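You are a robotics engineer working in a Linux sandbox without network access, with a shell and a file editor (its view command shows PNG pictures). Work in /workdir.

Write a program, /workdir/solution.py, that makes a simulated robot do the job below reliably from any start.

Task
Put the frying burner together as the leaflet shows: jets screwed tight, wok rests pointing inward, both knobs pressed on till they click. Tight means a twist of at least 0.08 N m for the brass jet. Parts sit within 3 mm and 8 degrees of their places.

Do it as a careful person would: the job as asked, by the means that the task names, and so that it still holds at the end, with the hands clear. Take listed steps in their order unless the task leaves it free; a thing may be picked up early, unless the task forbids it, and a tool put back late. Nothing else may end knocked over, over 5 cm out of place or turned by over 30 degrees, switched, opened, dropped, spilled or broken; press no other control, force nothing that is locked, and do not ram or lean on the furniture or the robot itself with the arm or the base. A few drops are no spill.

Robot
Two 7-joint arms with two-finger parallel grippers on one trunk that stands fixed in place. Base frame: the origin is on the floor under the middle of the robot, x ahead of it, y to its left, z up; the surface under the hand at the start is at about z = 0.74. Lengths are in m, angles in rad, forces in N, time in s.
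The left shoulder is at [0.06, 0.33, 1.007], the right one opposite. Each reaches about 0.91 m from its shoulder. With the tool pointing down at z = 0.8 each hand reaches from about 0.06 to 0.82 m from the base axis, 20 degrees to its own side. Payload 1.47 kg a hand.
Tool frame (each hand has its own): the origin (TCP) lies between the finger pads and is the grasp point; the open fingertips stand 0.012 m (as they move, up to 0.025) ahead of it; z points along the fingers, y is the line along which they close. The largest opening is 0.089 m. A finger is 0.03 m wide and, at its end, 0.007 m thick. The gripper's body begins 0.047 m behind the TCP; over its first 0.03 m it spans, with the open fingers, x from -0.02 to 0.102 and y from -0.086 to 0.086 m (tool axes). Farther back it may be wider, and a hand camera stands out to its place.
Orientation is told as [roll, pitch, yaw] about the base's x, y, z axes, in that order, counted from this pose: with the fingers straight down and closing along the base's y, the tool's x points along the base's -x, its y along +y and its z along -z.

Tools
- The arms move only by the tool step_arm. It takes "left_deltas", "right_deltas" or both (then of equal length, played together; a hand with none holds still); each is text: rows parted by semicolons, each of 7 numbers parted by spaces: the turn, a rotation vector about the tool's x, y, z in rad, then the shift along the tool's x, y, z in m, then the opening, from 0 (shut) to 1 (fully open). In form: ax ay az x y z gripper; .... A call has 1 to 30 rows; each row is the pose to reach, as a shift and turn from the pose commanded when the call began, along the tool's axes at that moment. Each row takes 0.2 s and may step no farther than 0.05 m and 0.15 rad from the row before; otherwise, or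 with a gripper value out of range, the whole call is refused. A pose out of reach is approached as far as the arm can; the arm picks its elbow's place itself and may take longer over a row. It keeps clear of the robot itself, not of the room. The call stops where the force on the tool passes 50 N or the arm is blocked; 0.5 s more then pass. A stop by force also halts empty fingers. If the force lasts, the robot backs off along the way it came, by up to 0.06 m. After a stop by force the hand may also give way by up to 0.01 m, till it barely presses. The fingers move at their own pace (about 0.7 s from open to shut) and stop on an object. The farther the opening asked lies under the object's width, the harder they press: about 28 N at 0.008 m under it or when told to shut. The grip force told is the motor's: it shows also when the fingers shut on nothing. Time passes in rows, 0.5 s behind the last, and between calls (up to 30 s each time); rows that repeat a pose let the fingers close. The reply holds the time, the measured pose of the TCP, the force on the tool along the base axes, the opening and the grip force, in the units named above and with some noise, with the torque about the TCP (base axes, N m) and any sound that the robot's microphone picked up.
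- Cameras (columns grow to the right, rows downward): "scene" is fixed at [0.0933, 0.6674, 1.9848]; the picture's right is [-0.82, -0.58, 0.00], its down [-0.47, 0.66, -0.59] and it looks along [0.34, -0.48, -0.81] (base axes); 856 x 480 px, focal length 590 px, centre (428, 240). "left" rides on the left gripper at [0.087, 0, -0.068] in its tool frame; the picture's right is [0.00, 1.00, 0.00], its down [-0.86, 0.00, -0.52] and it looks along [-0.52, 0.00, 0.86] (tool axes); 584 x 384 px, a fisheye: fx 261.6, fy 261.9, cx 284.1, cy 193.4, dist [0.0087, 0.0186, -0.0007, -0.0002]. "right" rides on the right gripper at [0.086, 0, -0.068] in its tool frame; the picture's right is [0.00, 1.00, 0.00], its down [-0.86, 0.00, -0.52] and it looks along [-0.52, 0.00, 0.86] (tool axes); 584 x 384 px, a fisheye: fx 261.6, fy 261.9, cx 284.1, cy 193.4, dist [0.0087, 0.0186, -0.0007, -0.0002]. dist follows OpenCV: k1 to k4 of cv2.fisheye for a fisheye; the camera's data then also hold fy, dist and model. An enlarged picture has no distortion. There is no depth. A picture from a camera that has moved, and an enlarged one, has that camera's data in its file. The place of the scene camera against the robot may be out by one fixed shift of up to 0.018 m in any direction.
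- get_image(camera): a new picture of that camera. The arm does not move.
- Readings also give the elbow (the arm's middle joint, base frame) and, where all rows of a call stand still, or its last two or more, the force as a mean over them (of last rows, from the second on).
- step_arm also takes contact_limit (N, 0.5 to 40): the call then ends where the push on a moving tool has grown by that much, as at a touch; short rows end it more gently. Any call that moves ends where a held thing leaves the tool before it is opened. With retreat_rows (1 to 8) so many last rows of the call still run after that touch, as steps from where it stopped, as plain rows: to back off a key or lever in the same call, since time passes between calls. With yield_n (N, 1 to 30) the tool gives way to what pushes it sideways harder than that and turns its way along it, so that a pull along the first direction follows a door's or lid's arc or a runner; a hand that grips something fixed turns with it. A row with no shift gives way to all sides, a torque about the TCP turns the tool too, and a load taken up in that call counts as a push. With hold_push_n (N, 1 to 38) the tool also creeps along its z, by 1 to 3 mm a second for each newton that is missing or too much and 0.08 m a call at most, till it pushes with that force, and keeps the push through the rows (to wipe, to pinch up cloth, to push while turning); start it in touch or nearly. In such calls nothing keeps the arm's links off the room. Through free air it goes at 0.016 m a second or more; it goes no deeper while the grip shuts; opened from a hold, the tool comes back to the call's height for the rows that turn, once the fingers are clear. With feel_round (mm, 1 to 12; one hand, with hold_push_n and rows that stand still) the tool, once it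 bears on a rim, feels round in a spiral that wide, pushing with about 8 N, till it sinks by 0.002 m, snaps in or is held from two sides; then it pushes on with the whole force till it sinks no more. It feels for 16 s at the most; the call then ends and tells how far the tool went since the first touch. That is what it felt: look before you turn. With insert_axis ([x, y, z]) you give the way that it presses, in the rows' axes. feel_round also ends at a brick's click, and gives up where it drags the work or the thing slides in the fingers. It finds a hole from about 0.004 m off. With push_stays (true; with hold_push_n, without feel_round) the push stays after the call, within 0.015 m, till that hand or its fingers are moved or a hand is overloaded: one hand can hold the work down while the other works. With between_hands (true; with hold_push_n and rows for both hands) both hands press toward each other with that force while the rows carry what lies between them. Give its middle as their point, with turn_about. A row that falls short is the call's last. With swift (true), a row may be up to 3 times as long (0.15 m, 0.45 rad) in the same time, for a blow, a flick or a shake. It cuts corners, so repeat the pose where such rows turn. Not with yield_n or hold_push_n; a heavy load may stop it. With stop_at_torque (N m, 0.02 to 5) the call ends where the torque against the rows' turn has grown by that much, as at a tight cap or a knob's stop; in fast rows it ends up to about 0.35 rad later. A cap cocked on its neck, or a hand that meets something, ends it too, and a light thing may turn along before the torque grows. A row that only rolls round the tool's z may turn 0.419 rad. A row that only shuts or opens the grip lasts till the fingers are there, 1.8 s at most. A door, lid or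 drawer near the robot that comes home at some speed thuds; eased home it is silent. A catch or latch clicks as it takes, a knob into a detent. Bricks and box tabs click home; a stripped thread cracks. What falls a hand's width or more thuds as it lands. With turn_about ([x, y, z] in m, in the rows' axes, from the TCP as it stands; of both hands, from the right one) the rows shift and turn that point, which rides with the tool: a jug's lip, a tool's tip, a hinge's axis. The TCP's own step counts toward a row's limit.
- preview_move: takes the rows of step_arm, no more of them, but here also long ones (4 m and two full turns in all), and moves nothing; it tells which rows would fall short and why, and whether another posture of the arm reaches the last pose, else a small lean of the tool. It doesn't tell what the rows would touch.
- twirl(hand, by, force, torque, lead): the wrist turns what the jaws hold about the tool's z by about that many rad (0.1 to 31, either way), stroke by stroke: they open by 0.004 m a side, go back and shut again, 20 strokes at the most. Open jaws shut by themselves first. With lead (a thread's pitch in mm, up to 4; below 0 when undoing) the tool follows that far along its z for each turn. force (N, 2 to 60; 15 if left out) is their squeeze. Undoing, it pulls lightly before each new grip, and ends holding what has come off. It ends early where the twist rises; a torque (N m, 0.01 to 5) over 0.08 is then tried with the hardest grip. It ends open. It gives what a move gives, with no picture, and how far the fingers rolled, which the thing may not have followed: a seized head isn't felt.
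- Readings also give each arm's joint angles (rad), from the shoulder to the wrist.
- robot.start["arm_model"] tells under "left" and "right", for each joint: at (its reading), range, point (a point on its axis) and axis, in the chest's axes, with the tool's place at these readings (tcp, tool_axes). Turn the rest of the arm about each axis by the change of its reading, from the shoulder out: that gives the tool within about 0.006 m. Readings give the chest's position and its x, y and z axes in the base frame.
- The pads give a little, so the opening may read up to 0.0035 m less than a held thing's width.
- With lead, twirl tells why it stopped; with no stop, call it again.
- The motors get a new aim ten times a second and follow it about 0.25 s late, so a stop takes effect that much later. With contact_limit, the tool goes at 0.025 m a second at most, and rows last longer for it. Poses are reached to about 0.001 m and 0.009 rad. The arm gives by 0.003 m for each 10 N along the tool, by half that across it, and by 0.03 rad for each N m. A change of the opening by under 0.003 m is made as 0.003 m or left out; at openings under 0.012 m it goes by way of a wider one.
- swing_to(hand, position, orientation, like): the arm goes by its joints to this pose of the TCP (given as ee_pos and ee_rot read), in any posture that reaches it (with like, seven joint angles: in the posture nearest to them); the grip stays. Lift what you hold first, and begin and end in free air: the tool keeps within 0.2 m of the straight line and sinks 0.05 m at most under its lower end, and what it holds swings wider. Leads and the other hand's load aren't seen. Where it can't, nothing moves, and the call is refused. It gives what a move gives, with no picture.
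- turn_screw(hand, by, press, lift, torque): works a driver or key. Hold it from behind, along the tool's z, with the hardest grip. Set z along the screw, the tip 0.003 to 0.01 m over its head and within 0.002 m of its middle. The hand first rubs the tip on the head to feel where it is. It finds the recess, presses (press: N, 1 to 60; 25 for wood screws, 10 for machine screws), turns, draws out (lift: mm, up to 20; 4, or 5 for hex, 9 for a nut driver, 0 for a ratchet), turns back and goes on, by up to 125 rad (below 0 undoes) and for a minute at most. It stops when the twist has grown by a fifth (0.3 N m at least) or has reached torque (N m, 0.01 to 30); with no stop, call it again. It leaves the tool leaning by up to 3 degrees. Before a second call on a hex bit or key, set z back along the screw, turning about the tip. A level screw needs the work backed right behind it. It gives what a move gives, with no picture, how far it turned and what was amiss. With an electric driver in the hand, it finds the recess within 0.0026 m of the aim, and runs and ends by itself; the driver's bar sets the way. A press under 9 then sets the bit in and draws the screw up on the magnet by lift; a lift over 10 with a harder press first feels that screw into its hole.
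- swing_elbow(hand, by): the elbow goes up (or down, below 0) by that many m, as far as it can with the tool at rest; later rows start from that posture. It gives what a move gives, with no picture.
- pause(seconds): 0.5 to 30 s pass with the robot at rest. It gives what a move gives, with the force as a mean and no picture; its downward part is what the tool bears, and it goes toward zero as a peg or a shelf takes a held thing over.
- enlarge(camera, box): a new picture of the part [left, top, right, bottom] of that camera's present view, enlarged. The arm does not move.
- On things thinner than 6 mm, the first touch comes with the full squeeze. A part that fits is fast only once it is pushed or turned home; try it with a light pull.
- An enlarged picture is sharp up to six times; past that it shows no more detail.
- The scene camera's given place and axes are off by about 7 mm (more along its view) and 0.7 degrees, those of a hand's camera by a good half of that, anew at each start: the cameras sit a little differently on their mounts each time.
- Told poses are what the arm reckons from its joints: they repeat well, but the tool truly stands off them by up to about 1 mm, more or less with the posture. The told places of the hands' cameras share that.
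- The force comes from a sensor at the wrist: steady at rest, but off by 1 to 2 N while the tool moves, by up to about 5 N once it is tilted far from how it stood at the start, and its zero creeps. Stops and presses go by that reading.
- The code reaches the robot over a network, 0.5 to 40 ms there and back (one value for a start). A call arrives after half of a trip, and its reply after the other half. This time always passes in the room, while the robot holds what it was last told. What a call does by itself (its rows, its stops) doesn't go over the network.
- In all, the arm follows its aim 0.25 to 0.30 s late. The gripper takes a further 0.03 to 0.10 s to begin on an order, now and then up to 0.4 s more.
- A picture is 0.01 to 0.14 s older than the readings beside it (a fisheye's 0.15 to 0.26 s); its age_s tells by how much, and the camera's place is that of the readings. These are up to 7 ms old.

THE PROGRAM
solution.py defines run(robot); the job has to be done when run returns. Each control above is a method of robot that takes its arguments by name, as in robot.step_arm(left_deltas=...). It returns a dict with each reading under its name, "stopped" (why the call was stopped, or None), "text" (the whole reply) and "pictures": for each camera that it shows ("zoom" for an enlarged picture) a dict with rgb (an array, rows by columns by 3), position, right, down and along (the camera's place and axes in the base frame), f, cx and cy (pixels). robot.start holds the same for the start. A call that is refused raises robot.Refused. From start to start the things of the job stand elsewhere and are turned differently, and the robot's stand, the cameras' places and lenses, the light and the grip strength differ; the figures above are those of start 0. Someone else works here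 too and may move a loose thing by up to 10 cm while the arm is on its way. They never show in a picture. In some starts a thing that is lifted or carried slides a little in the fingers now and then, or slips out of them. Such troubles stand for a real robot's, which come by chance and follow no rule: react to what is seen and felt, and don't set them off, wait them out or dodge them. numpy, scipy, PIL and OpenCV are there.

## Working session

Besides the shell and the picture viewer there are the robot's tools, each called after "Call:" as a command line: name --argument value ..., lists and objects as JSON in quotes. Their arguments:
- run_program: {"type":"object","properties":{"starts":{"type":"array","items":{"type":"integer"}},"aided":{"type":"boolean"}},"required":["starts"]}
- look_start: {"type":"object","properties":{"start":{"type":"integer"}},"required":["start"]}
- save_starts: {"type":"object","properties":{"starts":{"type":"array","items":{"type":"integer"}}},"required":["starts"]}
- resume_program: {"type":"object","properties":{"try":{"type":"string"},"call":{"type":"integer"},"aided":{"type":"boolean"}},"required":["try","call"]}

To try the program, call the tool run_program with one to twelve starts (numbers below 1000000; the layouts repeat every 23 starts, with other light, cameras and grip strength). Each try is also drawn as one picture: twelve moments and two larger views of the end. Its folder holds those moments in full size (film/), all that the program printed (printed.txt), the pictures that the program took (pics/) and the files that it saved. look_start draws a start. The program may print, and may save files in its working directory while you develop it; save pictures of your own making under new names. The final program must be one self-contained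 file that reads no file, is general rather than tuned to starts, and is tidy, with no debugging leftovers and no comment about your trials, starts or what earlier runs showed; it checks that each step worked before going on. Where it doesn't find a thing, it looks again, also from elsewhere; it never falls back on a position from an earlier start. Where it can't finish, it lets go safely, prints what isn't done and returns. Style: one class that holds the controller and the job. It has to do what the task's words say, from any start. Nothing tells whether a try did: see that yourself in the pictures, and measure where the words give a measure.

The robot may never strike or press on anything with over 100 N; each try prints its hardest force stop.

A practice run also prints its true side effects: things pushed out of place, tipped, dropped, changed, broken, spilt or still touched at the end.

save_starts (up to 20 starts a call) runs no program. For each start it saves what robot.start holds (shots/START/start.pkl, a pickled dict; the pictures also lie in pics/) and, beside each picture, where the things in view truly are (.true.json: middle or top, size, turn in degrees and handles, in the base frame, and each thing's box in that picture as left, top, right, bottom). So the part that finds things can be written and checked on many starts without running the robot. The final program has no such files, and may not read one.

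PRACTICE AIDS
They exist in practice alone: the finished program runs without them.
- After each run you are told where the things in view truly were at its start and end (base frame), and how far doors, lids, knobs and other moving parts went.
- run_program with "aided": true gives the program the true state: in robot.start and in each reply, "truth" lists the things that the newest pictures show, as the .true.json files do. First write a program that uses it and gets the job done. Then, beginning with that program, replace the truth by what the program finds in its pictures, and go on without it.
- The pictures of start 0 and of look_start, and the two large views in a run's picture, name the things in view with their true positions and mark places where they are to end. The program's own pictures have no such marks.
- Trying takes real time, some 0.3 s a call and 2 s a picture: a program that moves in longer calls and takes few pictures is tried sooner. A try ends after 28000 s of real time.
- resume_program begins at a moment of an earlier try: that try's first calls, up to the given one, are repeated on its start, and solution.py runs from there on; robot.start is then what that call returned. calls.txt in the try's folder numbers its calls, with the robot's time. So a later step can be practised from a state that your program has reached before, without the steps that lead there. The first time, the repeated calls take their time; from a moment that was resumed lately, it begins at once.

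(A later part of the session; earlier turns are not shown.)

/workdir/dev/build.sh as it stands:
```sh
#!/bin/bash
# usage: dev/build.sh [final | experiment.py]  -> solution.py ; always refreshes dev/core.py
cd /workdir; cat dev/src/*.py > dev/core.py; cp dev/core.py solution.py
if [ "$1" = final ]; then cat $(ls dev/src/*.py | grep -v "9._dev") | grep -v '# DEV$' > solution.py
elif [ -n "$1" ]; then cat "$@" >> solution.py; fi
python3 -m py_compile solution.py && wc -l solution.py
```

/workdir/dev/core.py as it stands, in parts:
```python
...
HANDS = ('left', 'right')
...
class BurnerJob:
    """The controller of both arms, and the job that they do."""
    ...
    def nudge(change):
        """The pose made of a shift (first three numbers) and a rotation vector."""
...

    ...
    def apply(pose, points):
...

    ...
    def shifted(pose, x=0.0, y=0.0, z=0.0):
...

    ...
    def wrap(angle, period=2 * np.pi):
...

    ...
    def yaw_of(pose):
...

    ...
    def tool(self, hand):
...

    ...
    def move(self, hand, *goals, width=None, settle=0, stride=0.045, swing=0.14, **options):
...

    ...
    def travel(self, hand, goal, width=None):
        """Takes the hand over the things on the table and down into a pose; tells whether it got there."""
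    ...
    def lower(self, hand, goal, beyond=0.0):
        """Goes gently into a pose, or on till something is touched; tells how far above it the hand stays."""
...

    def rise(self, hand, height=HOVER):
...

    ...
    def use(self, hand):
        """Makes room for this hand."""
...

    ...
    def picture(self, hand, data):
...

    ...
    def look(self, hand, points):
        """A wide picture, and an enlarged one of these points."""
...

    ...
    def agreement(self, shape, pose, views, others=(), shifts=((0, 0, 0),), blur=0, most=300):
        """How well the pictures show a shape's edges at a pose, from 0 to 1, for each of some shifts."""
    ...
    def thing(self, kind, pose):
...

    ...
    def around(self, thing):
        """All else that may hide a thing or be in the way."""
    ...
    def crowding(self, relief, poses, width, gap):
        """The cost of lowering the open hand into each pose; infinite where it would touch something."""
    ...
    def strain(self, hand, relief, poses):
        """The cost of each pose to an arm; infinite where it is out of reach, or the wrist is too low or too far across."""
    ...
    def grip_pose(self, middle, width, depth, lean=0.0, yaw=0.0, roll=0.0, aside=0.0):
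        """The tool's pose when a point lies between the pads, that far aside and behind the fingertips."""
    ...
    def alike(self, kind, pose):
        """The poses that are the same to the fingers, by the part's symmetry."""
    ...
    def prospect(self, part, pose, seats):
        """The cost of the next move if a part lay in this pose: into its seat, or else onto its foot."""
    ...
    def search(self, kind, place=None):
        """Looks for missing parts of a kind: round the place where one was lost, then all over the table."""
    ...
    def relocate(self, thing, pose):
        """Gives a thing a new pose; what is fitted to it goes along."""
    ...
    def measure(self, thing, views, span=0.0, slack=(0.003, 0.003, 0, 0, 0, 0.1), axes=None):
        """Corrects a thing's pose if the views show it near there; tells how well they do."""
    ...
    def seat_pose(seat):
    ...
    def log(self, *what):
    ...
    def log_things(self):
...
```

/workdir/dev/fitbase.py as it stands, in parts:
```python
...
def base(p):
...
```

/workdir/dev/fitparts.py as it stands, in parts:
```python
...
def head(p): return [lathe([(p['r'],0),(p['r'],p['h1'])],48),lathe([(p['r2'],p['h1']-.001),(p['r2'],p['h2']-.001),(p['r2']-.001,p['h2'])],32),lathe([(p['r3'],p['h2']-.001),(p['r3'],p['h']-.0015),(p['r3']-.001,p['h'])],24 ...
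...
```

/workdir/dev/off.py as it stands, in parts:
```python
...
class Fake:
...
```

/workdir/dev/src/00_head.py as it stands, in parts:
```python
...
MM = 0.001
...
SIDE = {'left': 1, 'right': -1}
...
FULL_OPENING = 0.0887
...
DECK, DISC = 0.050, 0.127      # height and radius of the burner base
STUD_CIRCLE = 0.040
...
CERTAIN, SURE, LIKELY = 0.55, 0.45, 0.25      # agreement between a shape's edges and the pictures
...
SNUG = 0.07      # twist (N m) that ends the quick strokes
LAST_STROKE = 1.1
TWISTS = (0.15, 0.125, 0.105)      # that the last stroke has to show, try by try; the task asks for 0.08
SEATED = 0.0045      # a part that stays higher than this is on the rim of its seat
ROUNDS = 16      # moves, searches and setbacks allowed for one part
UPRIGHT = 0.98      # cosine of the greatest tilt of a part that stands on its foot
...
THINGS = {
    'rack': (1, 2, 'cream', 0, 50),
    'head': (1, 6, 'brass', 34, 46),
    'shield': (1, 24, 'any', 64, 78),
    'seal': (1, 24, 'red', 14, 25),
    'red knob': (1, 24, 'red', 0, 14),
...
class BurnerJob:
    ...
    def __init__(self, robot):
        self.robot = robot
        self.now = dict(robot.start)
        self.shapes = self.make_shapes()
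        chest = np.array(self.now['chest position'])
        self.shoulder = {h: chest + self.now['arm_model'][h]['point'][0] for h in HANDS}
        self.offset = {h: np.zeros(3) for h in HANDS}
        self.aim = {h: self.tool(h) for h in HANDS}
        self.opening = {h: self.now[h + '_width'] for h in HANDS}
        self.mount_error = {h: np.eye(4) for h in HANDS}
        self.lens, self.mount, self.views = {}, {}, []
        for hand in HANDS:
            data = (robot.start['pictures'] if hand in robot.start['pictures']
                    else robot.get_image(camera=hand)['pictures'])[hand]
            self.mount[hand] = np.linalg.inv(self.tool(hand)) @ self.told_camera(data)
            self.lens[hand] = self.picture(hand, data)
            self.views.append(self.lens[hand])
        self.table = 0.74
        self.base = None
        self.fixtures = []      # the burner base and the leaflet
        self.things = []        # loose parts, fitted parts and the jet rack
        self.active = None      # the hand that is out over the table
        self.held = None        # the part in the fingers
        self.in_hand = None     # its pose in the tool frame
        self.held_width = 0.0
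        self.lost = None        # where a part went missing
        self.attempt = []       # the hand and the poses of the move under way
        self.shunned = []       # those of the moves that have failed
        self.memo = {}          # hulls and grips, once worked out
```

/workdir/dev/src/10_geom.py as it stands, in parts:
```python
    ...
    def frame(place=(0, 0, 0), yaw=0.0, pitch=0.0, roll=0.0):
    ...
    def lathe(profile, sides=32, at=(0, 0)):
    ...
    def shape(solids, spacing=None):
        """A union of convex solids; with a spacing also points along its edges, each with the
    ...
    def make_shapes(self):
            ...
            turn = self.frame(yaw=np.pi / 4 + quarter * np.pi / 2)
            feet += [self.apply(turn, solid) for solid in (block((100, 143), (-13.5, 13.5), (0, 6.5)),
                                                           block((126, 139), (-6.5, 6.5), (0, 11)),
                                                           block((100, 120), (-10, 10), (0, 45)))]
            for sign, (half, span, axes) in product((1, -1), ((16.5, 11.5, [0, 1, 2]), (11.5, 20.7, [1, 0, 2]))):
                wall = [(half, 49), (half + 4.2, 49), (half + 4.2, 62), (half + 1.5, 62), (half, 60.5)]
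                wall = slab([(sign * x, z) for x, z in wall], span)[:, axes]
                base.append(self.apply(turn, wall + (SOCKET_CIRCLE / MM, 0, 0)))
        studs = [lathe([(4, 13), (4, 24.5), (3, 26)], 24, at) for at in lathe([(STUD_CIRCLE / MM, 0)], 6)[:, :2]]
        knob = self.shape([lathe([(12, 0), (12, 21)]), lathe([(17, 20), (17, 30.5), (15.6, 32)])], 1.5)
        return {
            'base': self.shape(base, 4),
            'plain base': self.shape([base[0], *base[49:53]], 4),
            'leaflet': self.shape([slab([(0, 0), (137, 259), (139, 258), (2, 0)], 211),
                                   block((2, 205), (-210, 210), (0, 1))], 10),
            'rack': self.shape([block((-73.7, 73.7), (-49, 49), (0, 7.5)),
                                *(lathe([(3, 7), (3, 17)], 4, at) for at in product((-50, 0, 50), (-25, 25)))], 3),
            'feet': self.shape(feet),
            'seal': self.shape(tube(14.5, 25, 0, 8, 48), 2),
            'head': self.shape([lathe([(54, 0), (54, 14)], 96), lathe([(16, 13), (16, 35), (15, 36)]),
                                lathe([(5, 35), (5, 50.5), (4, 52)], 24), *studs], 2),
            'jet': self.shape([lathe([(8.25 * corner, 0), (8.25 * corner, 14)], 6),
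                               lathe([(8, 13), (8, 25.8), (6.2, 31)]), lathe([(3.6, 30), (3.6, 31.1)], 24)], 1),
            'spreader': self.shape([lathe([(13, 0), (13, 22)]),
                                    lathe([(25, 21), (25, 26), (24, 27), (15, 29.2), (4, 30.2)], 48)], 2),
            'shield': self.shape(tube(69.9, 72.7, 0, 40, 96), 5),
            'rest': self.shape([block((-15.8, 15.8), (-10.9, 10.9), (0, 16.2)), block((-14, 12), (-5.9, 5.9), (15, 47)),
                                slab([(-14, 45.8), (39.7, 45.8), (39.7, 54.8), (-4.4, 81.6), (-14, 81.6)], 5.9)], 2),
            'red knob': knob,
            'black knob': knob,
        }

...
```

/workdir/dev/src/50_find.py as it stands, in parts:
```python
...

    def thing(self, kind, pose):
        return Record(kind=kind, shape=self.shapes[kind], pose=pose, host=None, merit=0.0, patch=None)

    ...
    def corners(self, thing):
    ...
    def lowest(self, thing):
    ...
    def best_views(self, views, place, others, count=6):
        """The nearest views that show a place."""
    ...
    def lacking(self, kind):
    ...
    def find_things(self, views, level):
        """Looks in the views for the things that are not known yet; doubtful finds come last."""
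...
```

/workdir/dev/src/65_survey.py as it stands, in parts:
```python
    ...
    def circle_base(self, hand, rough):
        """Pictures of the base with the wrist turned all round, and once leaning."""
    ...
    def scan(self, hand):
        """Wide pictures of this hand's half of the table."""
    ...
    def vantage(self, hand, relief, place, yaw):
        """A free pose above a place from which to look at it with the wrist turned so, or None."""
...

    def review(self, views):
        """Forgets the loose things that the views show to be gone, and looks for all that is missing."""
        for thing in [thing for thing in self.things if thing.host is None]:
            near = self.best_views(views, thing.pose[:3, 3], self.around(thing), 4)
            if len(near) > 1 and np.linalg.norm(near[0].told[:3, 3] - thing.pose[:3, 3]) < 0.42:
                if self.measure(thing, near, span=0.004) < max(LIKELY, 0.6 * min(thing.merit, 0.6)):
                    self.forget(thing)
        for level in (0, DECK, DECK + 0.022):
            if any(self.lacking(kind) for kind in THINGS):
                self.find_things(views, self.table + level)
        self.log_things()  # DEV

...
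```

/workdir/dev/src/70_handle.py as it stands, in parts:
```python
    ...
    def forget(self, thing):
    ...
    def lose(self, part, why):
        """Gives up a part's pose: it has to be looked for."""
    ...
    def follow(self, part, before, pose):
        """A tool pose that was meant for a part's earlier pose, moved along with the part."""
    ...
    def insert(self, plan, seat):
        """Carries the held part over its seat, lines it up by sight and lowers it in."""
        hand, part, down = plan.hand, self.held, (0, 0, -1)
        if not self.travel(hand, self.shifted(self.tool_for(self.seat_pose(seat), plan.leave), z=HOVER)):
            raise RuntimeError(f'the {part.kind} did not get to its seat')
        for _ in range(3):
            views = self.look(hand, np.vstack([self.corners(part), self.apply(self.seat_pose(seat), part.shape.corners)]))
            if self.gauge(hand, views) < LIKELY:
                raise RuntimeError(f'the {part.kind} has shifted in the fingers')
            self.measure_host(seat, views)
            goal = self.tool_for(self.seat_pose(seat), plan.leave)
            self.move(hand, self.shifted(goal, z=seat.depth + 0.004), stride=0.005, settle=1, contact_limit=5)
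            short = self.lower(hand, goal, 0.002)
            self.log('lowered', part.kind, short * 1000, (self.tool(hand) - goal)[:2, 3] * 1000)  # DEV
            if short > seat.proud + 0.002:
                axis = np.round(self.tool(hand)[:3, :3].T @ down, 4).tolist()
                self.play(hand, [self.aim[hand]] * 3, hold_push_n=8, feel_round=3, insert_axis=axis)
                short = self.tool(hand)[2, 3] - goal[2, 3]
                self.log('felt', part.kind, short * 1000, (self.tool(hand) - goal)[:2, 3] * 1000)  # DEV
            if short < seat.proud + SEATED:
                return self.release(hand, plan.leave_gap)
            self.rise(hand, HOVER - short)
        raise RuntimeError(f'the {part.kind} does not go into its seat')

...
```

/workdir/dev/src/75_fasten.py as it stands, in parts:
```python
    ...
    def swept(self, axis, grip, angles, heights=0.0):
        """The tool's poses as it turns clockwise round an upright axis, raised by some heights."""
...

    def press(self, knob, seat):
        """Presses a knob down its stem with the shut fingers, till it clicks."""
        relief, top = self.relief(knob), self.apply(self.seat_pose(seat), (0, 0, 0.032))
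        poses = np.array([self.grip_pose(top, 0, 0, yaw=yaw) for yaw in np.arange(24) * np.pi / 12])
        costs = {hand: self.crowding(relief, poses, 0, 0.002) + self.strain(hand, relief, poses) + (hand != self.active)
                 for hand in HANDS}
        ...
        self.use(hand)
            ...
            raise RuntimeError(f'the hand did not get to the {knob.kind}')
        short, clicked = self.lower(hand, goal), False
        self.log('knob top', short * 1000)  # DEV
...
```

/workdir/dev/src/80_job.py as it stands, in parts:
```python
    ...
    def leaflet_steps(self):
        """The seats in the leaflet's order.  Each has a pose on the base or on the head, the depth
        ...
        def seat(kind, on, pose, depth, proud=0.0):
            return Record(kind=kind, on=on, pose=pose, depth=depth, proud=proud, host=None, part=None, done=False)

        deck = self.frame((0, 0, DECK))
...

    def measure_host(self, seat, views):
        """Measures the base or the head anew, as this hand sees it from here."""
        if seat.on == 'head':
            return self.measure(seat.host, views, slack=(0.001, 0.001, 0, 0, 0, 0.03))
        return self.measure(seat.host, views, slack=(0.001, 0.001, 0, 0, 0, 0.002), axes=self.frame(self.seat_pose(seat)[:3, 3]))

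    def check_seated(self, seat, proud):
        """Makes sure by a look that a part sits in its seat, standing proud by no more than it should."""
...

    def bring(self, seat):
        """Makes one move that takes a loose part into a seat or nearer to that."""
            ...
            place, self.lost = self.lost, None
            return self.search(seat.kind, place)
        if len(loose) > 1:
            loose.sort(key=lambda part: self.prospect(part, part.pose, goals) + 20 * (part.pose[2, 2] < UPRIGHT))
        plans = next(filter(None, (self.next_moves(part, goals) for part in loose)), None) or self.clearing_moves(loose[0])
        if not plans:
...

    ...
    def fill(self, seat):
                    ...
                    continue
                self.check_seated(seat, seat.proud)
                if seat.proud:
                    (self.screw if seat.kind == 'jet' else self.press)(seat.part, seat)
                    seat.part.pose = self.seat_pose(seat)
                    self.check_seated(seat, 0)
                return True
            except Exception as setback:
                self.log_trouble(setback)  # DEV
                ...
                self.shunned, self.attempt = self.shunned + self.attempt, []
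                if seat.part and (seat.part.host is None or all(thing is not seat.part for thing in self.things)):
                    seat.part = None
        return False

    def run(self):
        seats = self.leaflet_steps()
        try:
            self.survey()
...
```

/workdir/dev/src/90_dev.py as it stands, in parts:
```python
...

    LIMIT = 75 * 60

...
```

```bash
cd /workdir && cp -r dev/src dev/src_bak_2300 && python3 - <<'EOF'
import re
def sub(f, a, b):
    p=f'/workdir/dev/src/{f}'; s=open(p).read(); assert s.count(a)==1, (f,a,s.count(a)); open(p,'w').write(s.replace(a,b))
sub('10_geom.py', """        studs = [lathe([(4, 13), (4, 24.5), (3, 26)], 24, at) for at in lathe([(STUD_CIRCLE / MM, 0)], 6)[:, :2]]
""", """        stud = lathe([(4, -1), (4, 10.5), (3, 12)], 24)
        studs = [stud + at for at in lathe([(STUD_CIRCLE / MM, 14)], 6)]
        nozzle = [lathe([(8, 13), (8, 25.8), (6.2, 31)]), lathe([(3.6, 30), (3.6, 31.1)], 24)]
""")
sub('10_geom.py', """            'jet': self.shape([lathe([(8.25 * corner, 0), (8.25 * corner, 14)], 6),
                               lathe([(8, 13), (8, 25.8), (6.2, 31)]), lathe([(3.6, 30), (3.6, 31.1)], 24)], 1),
""", """            'stud': self.shape([stud], 1),
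            'nozzle': self.shape(nozzle, 1),
            'jet': self.shape([lathe([(8.25 * corner, 0), (8.25 * corner, 14)], 6), *nozzle], 1),
""")
sub('80_job.py', """    def measure_host(self, seat, views):
        \"\"\"Measures the base or the head anew, as this hand sees it from here.\"\"\"
        if seat.on == 'head':
""", """    def find_turn(self, head, views):
        \"\"\"Finds how the head is turned within its play on the post, by its studs and the jets on them.\"\"\"
        turns = np.array([head.pose @ self.frame(yaw=turn) @ np.linalg.inv(head.pose) for turn in np.arange(-20, 21) / 100])
        wide, scores = [view for view in views if view.fisheye is not None], 0
        for seat in (seat for seat in self.seats if seat.kind == 'jet'):
            mark, pose = ('nozzle', seat.part.pose) if seat.part else ('stud', head.pose @ seat.pose)
            scores += self.agreement(self.shapes[mark], pose, wide, self.around(None), (turns @ pose - pose)[:, :3, 3], 1)
        self.log('turn', scores.argmax() - 20, scores.max(), scores[20])  # DEV
        if scores.max() > LIKELY:
            self.relocate(head, turns[scores.argmax()] @ head.pose)

    def measure_host(self, seat, views):
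        \"\"\"Measures the base or the head anew, as this hand sees it from here.\"\"\"
        if seat.on == 'head':
            self.find_turn(seat.host, views)
""")
sub('00_head.py', """        self.things = []        # loose""", """        self.seats = self.leaflet_steps()
        self.things = []        # loose""")
sub('80_job.py', """        seats = self.leaflet_steps()
        try:""", """        seats = self.seats
        try:""")
EOF
dev/build.sh; cat runs/018_start27/pics/1068_right.json | head -c 600; echo; for s in 25 26 27; do grep touched runs/018_start$s/log.txt; done; grep -n "get_image" runs/018_start27/calls.txt | awk '$2>490 && $2<520'; grep -n "get_image" runs/018_start26/calls.txt | awk '$2>350 && $2<372';  grep -n "get_image" runs/018_start25/calls.txt | awk '$2>550 && $2<596'
```

```text
1719 solution.py
{"position": [0.6378, -0.1361, 0.997], "right": [-0.9684, 0.2492, -0.0043], "down": [0.2114, 0.8303, 0.5156], "along": [0.1322, 0.4985, -0.8568], "f": 261.6, "cx": 284.1, "cy": 193.4, "fy": 261.9, "dist": [0.0087, 0.0186, -0.0007, -0.0002], "model": "fisheye", "age_s": 0.234}
  51.1 touched right [715.4 29.6 740.1] [-0.5 -2.1 2.8 -0.4 0.2 5.1] [0.78]
  99.3 touched left [715.5 30.8 739.8] [-0.8 -1.9 0.2 -2.0 0.1 2.1] [0.80]
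  49.5 touched right [664.5 -20.4 740.8] [-1.4 0.8 1.6 4.2 5.6 2.6] [0.69]
 103.5 touched left [664.9 -19.7 738.8] [2.1 0.8 -2.1 0.5 0.9 -0.1] [0.78]
  51.6 touched right [665.3 -68.9 740.0] [-2.7 -1.8 -4.0 -2.2 8.4 -1.2] [0.73]
  99.9 touched left [666.4 -70.2 740.3] [-3.3 2.2 -2.8 -2.9 -7.8 -1.0] [0.79]
378:378 493.0 s get_image
386:386 517.6 s get_image
235:235 355.0 s get_image
251:251 370.0 s get_image
363:363 554.0 s get_image
371:371 579.4 s get_image
376:376 587.5 s get_image
381:381 591.4 s get_image
384:384 593.6 s get_image
```

```bash
cd /workdir/dev && cat > t_turn.py <<'EOF'
import sys, re, json, glob, numpy as np, cv2, pickle
from off import *
def load(run, s, calls, njets):
    j=BurnerJob(Fake(s%23)); j.log=lambda *a: print('   ',*[round(float(x),2) if isinstance(x,(float,np.floating)) else x for x in a]); j.log_fit=lambda t,p,v,m: print('      fit',t.kind,round(m,2),((p-t.pose)[:3,3]*1000).round(1), round(np.degrees(j.wrap(j.yaw_of(p)-j.yaw_of(t.pose))),1))
    d=f'/workdir/runs/{run}_start{s}'; B={}
    for l in open(d+'/log.txt'):
        m=re.search(r'touched (\w+) \[(.*?)\] \[(.*?)\]',l)
        if m: B[m[1]]=np.array(m[2].split(),float)/1000; j.mount_error[m[1]]=j.nudge(np.array(m[3].split(),float)/1000)
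    j.base=j.frame((B['left']+B['right'])/2); j.table=j.base[2,3]
    for h in HANDS: j.offset[h]=j.base[:3,3]-B[h]
    j.fixtures=[j.thing('base',j.base)]
    def view(n):
        f=glob.glob(f'{d}/pics/{n:03d}_*.json')[0]; data=json.load(open(f)); data['rgb']=cv2.imread(f[:-5]+'.png')[:,:,::-1]
        return f,data
    for n,k in zip(calls,njets):
        f,data=view(n); hand='left' if 'left' in f else 'right'
        j.now[hand+'_width']=0.025
        v=[j.picture(hand,data), j.picture(hand,view(n+1)[1])]; j.lens[hand]=v[0]
        head=j.thing('head',j.base@j.seats[1].pose); j.things=[head]
        for i,seat in enumerate(j.seats[2:8]):
            seat.host=head; seat.part=None
            if i<k: seat.part=j.thing('jet',j.shifted(j.seat_pose(seat),z=0.003*(i==k-1))); seat.part.host=head; j.things.append(seat.part)
        print(s,n,hand,k)
        j.measure_host(j.seats[2],v)
        if k: p=j.seats[1+k].part; j.measure(p,v,0.002,(0.0007,0.0007,0.004,0.03,0.03,0.1),p.pose)
load('018',27,[378,386],[3,4]); load('018',26,[235,251],[1,1]); load('018',25,[363,371,376],[2,3,3])
EOF
python3 t_turn.py
```

```text
Traceback (most recent call last):
  File "/workdir/dev/t_turn.py", line 26, in <module>
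    load('018',27,[378,386],[3,4]); load('018',26,[235,251],[1,1]); load('018',25,[363,371,376],[2,3,3])
    ~~~~^^^^^^^^^^^^^^^^^^^^^^^^^^
  File "/workdir/dev/t_turn.py", line 16, in load
    f,data=view(n); hand='left' if 'left' in f else 'right'
           ~~~~^^^
  File "/workdir/dev/t_turn.py", line 13, in view
    f=glob.glob(f'{d}/pics/{n:03d}_*.json')[0]; data=json.load(open(f)); data['rgb']=cv2.imread(f[:-5]+'.png')[:,:,::-1]
      ~~~~~~~~~~~~~~~~~~~~~~~~~~~~~~~~~~~~~^^^
IndexError: list index out of range
```

```bash
cd /workdir/ && ls runs/018_start27/pics | wc -l; ls runs/018_start27/pics | grep png | sort -n | tr '\n' ' ' | cut -c1-1500; ls runs/018_start26/pics | grep png | sort -n | tr '\n' ' ' | cut -c1-600
```

```text
682
000_left.png 000_right.png 000_scene.png 007_right.png 011_right.png 014_right.png 018_right.png 021_right.png 025_right.png 026_zoom.png 029_right.png 030_zoom.png 034_right.png 035_zoom.png 040_right.png 041_zoom.png 044_right.png 045_zoom.png 057_left.png 061_left.png 064_left.png 068_left.png 071_left.png 075_left.png 076_zoom.png 079_left.png 080_zoom.png 084_left.png 085_zoom.png 090_left.png 091_zoom.png 094_left.png 095_zoom.png 110_right.png 111_zoom.png 115_right.png 119_right.png 120_zoom.png 124_right.png 125_zoom.png 132_right.png 133_zoom.png 143_left.png 144_zoom.png 148_left.png 152_left.png 153_zoom.png 157_left.png 158_zoom.png 165_left.png 166_zoom.png 172_right.png 173_zoom.png 177_right.png 181_right.png 182_zoom.png 187_right.png 188_zoom.png 195_right.png 196_zoom.png 200_right.png 201_zoom.png 230_right.png 231_zoom.png 243_right.png 244_zoom.png 250_right.png 251_zoom.png 255_right.png 258_right.png 259_zoom.png 264_right.png 265_zoom.png 272_right.png 273_zoom.png 277_right.png 278_zoom.png 307_right.png 308_zoom.png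 320_right.png 321_zoom.png 326_right.png 327_zoom.png 331_right.png 334_right.png 335_zoom.png 340_right.png 341_zoom.png 348_right.png 349_zoom.png 353_right.png 354_zoom.png 382_right.png 383_zoom.png 399_right.png 400_zoom.png 406_right.png 407_zoom.png 411_right.png 414_right.png 415_zoom.png 419_right.png 420_zoom.png 428_right.png 429_zoom.png 433_right.png 436_right.png 439_right.png 442_right.png 447_right.png 448_zoom.png 452_ri
000_left.png 000_right.png 000_scene.png 007_right.png 011_right.png 014_right.png 018_right.png 021_right.png 025_right.png 026_zoom.png 029_right.png 030_zoom.png 034_right.png 035_zoom.png 040_right.png 041_zoom.png 044_right.png 045_zoom.png 060_left.png 063_left.png 067_left.png 070_left.png 074_left.png 078_left.png 079_zoom.png 082_left.png 083_zoom.png 087_left.png 088_zoom.png 093_left.png 094_zoom.png 097_left.png 098_zoom.png 109_left.png 110_zoom.png 115_left.png 118_left.png 119_zoom.png 125_left.png 126_zoom.png 133_left.png 134_zoom.png 139_left.png 140_zoom.png 145_left.png 148
```

```bash
cd /workdir/dev && python3 - <<'EOF'
s=open('t_turn.py').read()
s=s.replace("    for n,k in zip(calls,njets):\n","    G=[int(l.split()[0]) for l in open(d+'/calls.txt') if 'get_image' in l]; P=sorted(int(f.split('/')[-1].split('_')[0]) for f in glob.glob(d+'/pics/*t.png') if '/000_' not in f)\n    for n,k in zip(calls,njets):\n        n=P[G.index(n)]\n")
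open('t_turn.py','w').write(s)
EOF
python3 t_turn.py
```

```text
27 419 right 3
    turn -10 2.98 0.4
      fit head 0.5 [ 0.2 -0.5  0. ] 0.3
      fit jet 0.6 [0.7 0.3 0.4] 10.7
27 428 right 4
    turn 5 3.26 1.92
      fit head 0.5 [0.5 0.1 0. ] -0.5
      fit jet 0.65 [ 0.1 -0.3  0.5] -0.2
26 271 right 1
    turn -2 1.54 1.35
      fit head 0.59 [ 0.4 -0.3  0. ] -0.4
      fit jet 0.62 [ 0.4  0.7 -1.4] 25.4
26 288 right 1
    turn -9 1.05 0.24
      fit head 0.52 [-0.   0.1  0. ] -0.6
      fit jet 0.64 [ 0.4  0.4 -1.8] 16.3
25 407 left 2
    turn -6 3.65 1.33
      fit head 0.68 [ 0.1 -0.1  0. ] 0.2
      fit jet 0.68 [ 0.2 -0.1 -1.2] 11.0
25 416 left 3
    turn 5 3.61 2.21
      fit head 0.65 [-0.1  0.1  0. ] -0.3
      fit jet 0.79 [-0.4  0.1  1.4] 47.2
25 421 left 3
    turn 5 2.71 1.75
      fit head 0.57 [0.1 0.  0. ] -0.4
      fit jet 0.74 [-0.6 -0.1  1.1] 47.4
```

View /workdir/start0/pics/000_scene.png

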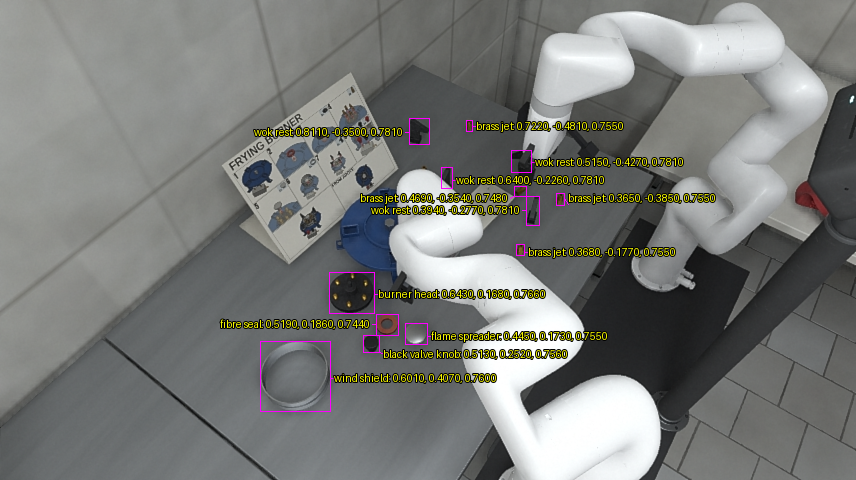

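```bash
cd /workdir; ls runs/018_start29/film; python3 -c "
import json
d=json.load(open('shots/0/pics/000_scene.true.json'))
for x in (d if isinstance(d,list) else d.get('things',d)):
    if x['name'] in ('burner head','brass jet','burner base'): print(x)
" | cut -c1-400 | head -5
```

```text
00_0s.png
01_35s.png
02_71s.png
03_121s.png
04_173s.png
05_257s.png
06_406s.png
07_556s.png
08_728s.png
09_853s.png
10_998s.png
11_1164s.png
{'name': 'burner head', 'centre': [0.643, 0.168, 0.766], 'size': [0.108, 0.108, 0.052], 'yaw': -56.0, 'tilt': 0, 'foot_top_z': [0.74, 0.792], 'box': [329, 272, 374, 313]}
{'name': 'brass jet', 'centre': [0.724, -0.251, 0.755], 'size': [0.016, 0.019, 0.031], 'yaw': 45.0, 'tilt': 0, 'foot_top_z': [0.74, 0.771]}
{'name': 'brass jet', 'centre': [0.722, -0.481, 0.755], 'size': [0.016, 0.019, 0.031], 'yaw': -43.0, 'tilt': 0, 'foot_top_z': [0.74, 0.771], 'box': [466, 120, 472, 131]}
{'name': 'brass jet', 'centre': [0.368, -0.177, 0.755], 'size': [0.016, 0.019, 0.031], 'yaw': -176.0, 'tilt': 0, 'foot_top_z': [0.74, 0.771], 'box': [516, 244, 524, 255]}
{'name': 'brass jet', 'centre': [0.469, -0.354, 0.748], 'size': [0.016, 0.019, 0.031], 'yaw': -13.0, 'tilt': 91, 'foot_top_z': [0.736, 0.761], 'box': [514, 186, 526, 196]}
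```

```bash
cd /workdir && python3 - <<'EOF'
def sub(f, a, b):
    p=f'/workdir/dev/src/{f}'; s=open(p).read(); assert s.count(a)==1, (f,a,s.count(a)); open(p,'w').write(s.replace(a,b))
def between(f, a, z, b):
    p=f'/workdir/dev/src/{f}'; s=open(p).read(); i=s.index(a); k=s.index(z,i) if z else len(s); open(p,'w').write(s[:i]+b+s[k:])

between('80_job.py', "    def find_turn(", "    def measure_host(", '''    def head_turn(self, head):
        """How far the head is turned from the middle of its play on the post."""
        return self.wrap(self.yaw_of(head.pose) - self.yaw_of(self.base) - np.pi / 6, np.pi / 3)

    def find_turn(self, head, views):
        """Finds how the head is turned within its play, by its studs and the jets on them."""
        angles = np.arange(-0.15, 0.151, 0.01) - self.head_turn(head)
        turns = np.array([head.pose @ self.frame(yaw=angle) @ np.linalg.inv(head.pose) for angle in angles])
        wide, scores = [view for view in views if view.fisheye is not None], 0
        for seat in (seat for seat in self.seats if seat.kind == 'jet'):
            mark, pose = ('nozzle', seat.part.pose) if seat.part else ('stud', head.pose @ seat.pose)
            scores += self.agreement(self.shapes[mark], pose, wide, self.around(None), (turns @ pose - pose)[:, :3, 3], 1)
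        self.log('turn', scores.argmax() - 15, 'was', self.head_turn(head) * 100, scores.max())  # DEV
        if scores.max() > CERTAIN:
            self.relocate(head, turns[scores.argmax()] @ head.pose)

''')
between('80_job.py', "    def check_seated(", "    def bring(", '''    def sits(self, seat, views, least=LIKELY):
        """Measures the part in a seat; tells whether it is seen there, level and no prouder than it should be."""
        part, proud = seat.part, 0 if seat.fast else seat.proud
        part.pose = self.shifted(self.seat_pose(seat), z=proud)
        self.measure_host(seat, views)
        part.merit = self.measure(part, views, 0.002 * (part.kind == 'jet'), (0.0007, 0.0007, 0.004, 0.03, 0.03, 0.1), part.pose)
        error = (part.pose - self.seat_pose(seat))[:3, 3]
        self.log('seated', part.kind, part.merit, error * 1000, np.degrees(np.arccos(min(part.pose[2, 2], 1))))  # DEV
        if part.merit < least or np.hypot(*error[:2]) > 0.0025 or error[2] > proud + SEATED or part.pose[2, 2] < np.cos(0.09):
            return False
        part.pose = self.frame(self.seat_pose(seat)[:3, 3] + (0, 0, proud), self.yaw_of(part.pose))
        if part.kind != 'jet':
            part.pose = self.shifted(part.pose, *error[:2])
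        return True

    def check_seated(self, seat):
        """Makes sure by a look, and in doubt by looks from all round, that a part sits in its seat."""
        part = seat.part
        if not (self.sits(seat, self.look(self.active, self.corners(part))) or self.sits(seat, self.look_round(self.corners(part)))):
            seat.part, seat.fast, part.host = None, False, None
            if part.merit < LIKELY:
                self.lose(part, 'is not in its seat')
            raise RuntimeError(f'the {part.kind} does not sit right')

''')
sub('80_job.py', "host=None, part=None, done=False)", "host=None, part=None,\n                          fast=False, done=False)")
sub('80_job.py', "            return self.search(seat.kind, place)", "            return self.search(seat, place)")
sub('80_job.py', """            loose.sort(key=lambda part: self.prospect(part, part.pose, goals) + 20 * (part.pose[2, 2] < UPRIGHT))
""", """            loose.sort(key=lambda part: (self.lowest(part) < self.table + DECK / 2, part.pose[2, 2] < UPRIGHT,
                                         self.prospect(part, part.pose, goals)))
""")
sub('80_job.py', """                self.check_seated(seat, seat.proud)
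                if seat.proud:
                    (self.screw if seat.kind == 'jet' else self.press)(seat.part, seat)
                    seat.part.pose = self.seat_pose(seat)
                    self.check_seated(seat, 0)
                return True
""", """                self.check_seated(seat)
                if seat.proud and not seat.fast:
                    (self.screw if seat.kind == 'jet' else self.press)(seat.part, seat)
                    seat.fast = True
                    self.check_seated(seat)
                if seat.kind == 'jet' and all(other.fast for other in self.seats if other.kind == 'jet'):
                    self.square_head(seat)
                return True
""")
sub('80_job.py', """                if seat.part and (seat.part.host is None or all(thing is not seat.part for thing in self.things)):
                    seat.part = None
""", """                if all(thing is not seat.part for thing in self.things):
                    seat.part = None
""")

between('65_survey.py', "    def review(", None, '''    def look_round(self, points):
        """Wide and enlarged pictures of some points from up to four sides."""
        place, relief, views = points.mean(0), self.relief(), []
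        hand = min(HANDS, key=lambda hand: abs(place[1] - self.shoulder[hand][1]) - 0.15 * (hand == self.active))
        heading = np.arctan2(*(place - self.shoulder[hand])[1::-1])
        self.use(hand)
        for turn in (0.9, 2.4, 3.9, 5.4):
            pose = self.vantage(hand, relief, place, heading + SIDE[hand] * turn)
            if pose is not None:
                self.travel(hand, pose, FULL_OPENING)
                views += self.look(hand, points)
        return views

    def review(self, seat, views):
        """Forgets the loose things that the views show to be gone, and looks for all that is missing:
        first in the seat that is being filled."""
        for thing in [thing for thing in self.things if thing.host is None]:
            near = self.best_views(views, thing.pose[:3, 3], self.around(thing), 4)
            if len(near) > 1 and np.linalg.norm(near[0].told[:3, 3] - thing.pose[:3, 3]) < 0.42:
                if self.measure(thing, near, span=0.004) < max(LIKELY, 0.6 * min(thing.merit, 0.6)):
                    self.forget(thing)
        near = self.best_views(views, self.seat_pose(seat)[:3, 3] + (0, 0, 0.02), self.around(None), 4)
        if self.lacking(seat.kind) and len(near) > 1:
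            seat.part = self.thing(seat.kind, self.seat_pose(seat), seat.host)
            self.things.append(seat.part)
            if not self.sits(seat, near, SURE):
                self.forget(seat.part)
                seat.part = None
        for level in (0, DECK, DECK + 0.022):
            if any(self.lacking(kind) for kind in THINGS):
                self.find_things(views, self.table + level)
        self.log_things()  # DEV

    def search(self, seat, place):
        """Looks for the missing parts for a seat: round the place where one was lost, then all over the table."""
        views = [] if place is None else self.look_round(place[None])[::2]
        if views:
            self.review(seat, views)
        if self.lacking(seat.kind) and seat.part is None:
            views = []
            for hand in sorted(HANDS, key=lambda hand: hand != self.active):
                self.use(hand)
                views += self.scan(hand) + self.circle_base(hand, self.base[:3, 3])[::2]
            self.review(seat, views)
''')
sub('50_find.py', """    def thing(self, kind, pose):
        return Record(kind=kind, shape=self.shapes[kind], pose=pose, host=None,""", """    def thing(self, kind, pose, host=None):
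        return Record(kind=kind, shape=self.shapes[kind], pose=pose, host=host,""")

sub('70_handle.py', """            self.move(hand, self.shifted(goal, z=seat.depth + 0.004), stride=0.005, settle=1, contact_limit=5)
            short = self.lower(hand, goal, 0.002)
            self.log('lowered', part.kind, short * 1000, (self.tool(hand) - goal)[:2, 3] * 1000)  # DEV
            if short > seat.proud + 0.002:
""", """            self.move(hand, self.shifted(goal, z=seat.depth + 0.004), stride=0.005, settle=1, contact_limit=5)
            short = self.lower(hand, goal, 0.002)
            self.log('lowered', part.kind, short * 1000, (self.tool(hand) - goal)[:2, 3] * 1000)  # DEV
            if seat.proud + 0.003 < short < seat.depth + 0.004:
                short = self.lower(hand, goal, 0.002)
                self.log('again', part.kind, short * 1000, (self.tool(hand) - goal)[:2, 3] * 1000)  # DEV
            if seat.proud + 0.003 < short < seat.depth + 0.004:
""")

between('75_fasten.py', "    def press(", "        short, clicked", '''    def poise(self, relief, poses):
        """Brings shut fingers over the handiest of some poses; gives that pose."""
        costs = {hand: self.crowding(relief, poses, 0, 0.002) + self.strain(hand, relief, poses) + (hand != self.active)
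                 for hand in HANDS}
        hand = min(HANDS, key=lambda hand: costs[hand].min())
        goal = poses[costs[hand].argmin()]
        self.use(hand)
        if np.isinf(costs[hand].min()) or not self.travel(hand, self.shifted(goal, z=0.02), 0):
            raise RuntimeError('the fingers did not get to their place')
        return goal

    def square_head(self, seat):
        """Tightening turns the head to the end of its play: pushes it back to the middle, from between two jets."""
        head = seat.host
        for _ in range(3):
            if abs(self.head_turn(head)) < SQUARE:
                return
            before, gaps = head.pose, self.alike('head', head.pose) @ self.frame(yaw=np.pi / 6)
            start = self.poise(self.relief(), np.vstack([gaps @ self.grip_pose((0.046, 0, 0.035), 0, 0, yaw=yaw) for yaw in (0, np.pi)]))
            hand = self.active
            self.measure_host(seat, self.look(hand, self.corners(head)))
            start, turn = self.follow(head, before, start), self.head_turn(head)
            self.move(hand, self.shifted(start, z=0.015), stride=0.005)
            if self.lower(hand, start) < 0.003:
                push = self.frame(yaw=-turn - np.sign(turn) * BETWEEN_JETS)
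                self.move(hand, head.pose @ push @ np.linalg.inv(head.pose) @ start, stride=0.002, settle=1, contact_limit=12)
                self.log('pushed', turn, self.now[hand + '_contact_force'])  # DEV
                self.move(hand, self.shifted(head.pose @ self.frame(yaw=-turn) @ np.linalg.inv(head.pose) @ start), stride=0.004)
            self.rise(hand)
            self.measure_host(seat, self.look(hand, self.corners(head)))

    def press(self, knob, seat):
        """Presses a knob down its stem with the shut fingers, till it clicks."""
        top = self.apply(self.seat_pose(seat), (0, 0, 0.032))
        goal = self.poise(self.relief(knob), np.array([self.grip_pose(top, 0, 0, yaw=yaw) for yaw in np.arange(24) * np.pi / 12]))
        hand = self.active
''')
sub('75_fasten.py', """                push = self.frame(yaw=-turn - np.sign(turn) * BETWEEN_JETS)
                self.move(hand, head.pose @ push @ np.linalg.inv(head.pose) @ start, stride=0.002, settle=1, contact_limit=12)
                self.log('pushed', turn, self.now[hand + '_contact_force'])  # DEV
                self.move(hand, self.shifted(head.pose @ self.frame(yaw=-turn) @ np.linalg.inv(head.pose) @ start), stride=0.004)
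""", """                axis = head.pose[:3, 3]
                pushed, free = self.swept(axis, self.shifted(start, *-axis), [turn + np.sign(turn) * BETWEEN_JETS, turn])
                self.move(hand, pushed, stride=0.002, settle=1, contact_limit=12)
                self.log('pushed', turn, self.now[hand + '_contact_force'])  # DEV
                self.move(hand, free, stride=0.004)
""")
sub('00_head.py', "SEATED = 0.0045", """SQUARE = 0.04      # turn of the head on its post that is left as it is
BETWEEN_JETS = 0.15      # turn round the head that shut fingers make between two jets before they push one
SEATED = 0.0045""")
sub('00_head.py', "LAST_STROKE = 1.1\n", "LAST_STROKE = 1.1      # the longest turn in small steps that follows them\n")
EOF
cat dev/exp1.py; dev/build.sh
```

```text
_steps = BurnerJob.leaflet_steps
import os
START = int(os.getcwd().split('start')[-1]) if 'start' in os.getcwd() else -1
LIST = (0, 1, 2) if START in (0, 1, 2, 5) else (0, 1, 2, 3) if START in (3, 7) else (0, 1, 6, 7) if START == 4 else (10, 11, 12, 13)
BurnerJob.leaflet_steps = lambda self: [s for k, s in enumerate(_steps(self)) if k in LIST]
BurnerJob.LIMIT = 22 * 60
_bring = BurnerJob.bring
def bring(self, seat):
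    """worst part first"""
    if not hasattr(seat, 'culled'):
        seat.culled = True
        loose = [t for t in self.things if t.kind == seat.kind and t.host is None]
        if len(loose) > 1 and START in (0, 1, 2, 5):
            goals = self.alike(seat.kind, self.seat_pose(seat))
            loose.sort(key=lambda part: self.prospect(part, part.pose, goals) + 20 * (part.pose[2, 2] < UPRIGHT))
            for t in loose[:-1]:
                t.host = self.fixtures[1]
    return _bring(self, seat)
BurnerJob.bring = bring
if START == 4:
    _screw = BurnerJob.screw
    def screw(self, jet, seat):
        _screw(self, jet, seat)
        if getattr(self, 'once', 0):
            BY_HEXAGON.twist = 9
            self.tighten(jet, seat); self.tighten(jet, seat)
        self.once = 1
    BurnerJob.screw = screw
1781 solution.py
```

```bash
cd /workdir && python3 - <<'EOF'
def sub(f, a, b):
    p=f'/workdir/dev/src/{f}'; s=open(p).read(); assert s.count(a)==1, (f,a,s.count(a)); open(p,'w').write(s.replace(a,b))
sub('80_job.py', """                    self.square_head(seat)
""", """                    with suppress(RuntimeError):
                        self.square_head(seat)
""")
sub('90_dev.py', "LIMIT = 75 * 60", "LIMIT = 65 * 60")
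EOF
dev/build.sh; python3 -m pyflakes solution.py 2>/dev/null | head; cd dev && sed -i 's/j.measure_host(j.seats\[2\],v)/j.measure_host(j.seats[2],v); print("   head turn", j.head_turn(head))/' t_turn.py && python3 t_turn.py | head -12; cat t_tumble.py | head -30
```

```text
1782 solution.py
27 419 right 3
    turn -10 was 0.0 2.98
      fit head 0.5 [ 0.2 -0.5  0. ] 0.3
   head turn -0.09430879156817257
      fit jet 0.6 [0.7 0.3 0.4] 10.7
27 428 right 4
    turn 5 was 0.0 3.26
      fit head 0.5 [0.5 0.1 0. ] -0.5
   head turn 0.04213465878498146
      fit jet 0.65 [ 0.1 -0.3  0.5] -0.2
26 271 right 1
    turn -2 was 0.0 1.54
from off import *
import time
exec(open('t_plan.py').read().split('for i in map')[0])
j,d=caljob(0); B=j.frame((.665,-.02,.74)); j.base=B
j.fixtures=[j.thing('base',B),j.thing('feet',B)]
for kind in sys.argv[1:]:
  for R in j.resting_poses(kind)[1:]:
    print(kind,'axes z',R[2,:3].round(2),'h',R[2,3].round(3))
    for spot,yaw in (((.5,-.25),0),((.5,-.25),2),((.5,-.25),4)):
        t=j.thing(kind,j.frame((*spot,.74),yaw)@R); j.things=[t]; S=j.alike(kind,seat(j,kind)); tag=''; t0=time.time()
        for n in range(4):
            P=j.next_moves(t,S)
            if not P or not(P[0].relay or P[0].slide): break
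            t.pose=P[0].leave@np.linalg.inv(P[0].grip.pose); t.pose=j.settled(t); tag+=f'[{tell(P[0])} {t.pose[:2,3].round(2)} {t.pose[2,2]:.1f}]'
        print('   ',round(time.time()-t0),'s',tag,tell(P[0]) if P else 'NONE',flush=True)
```

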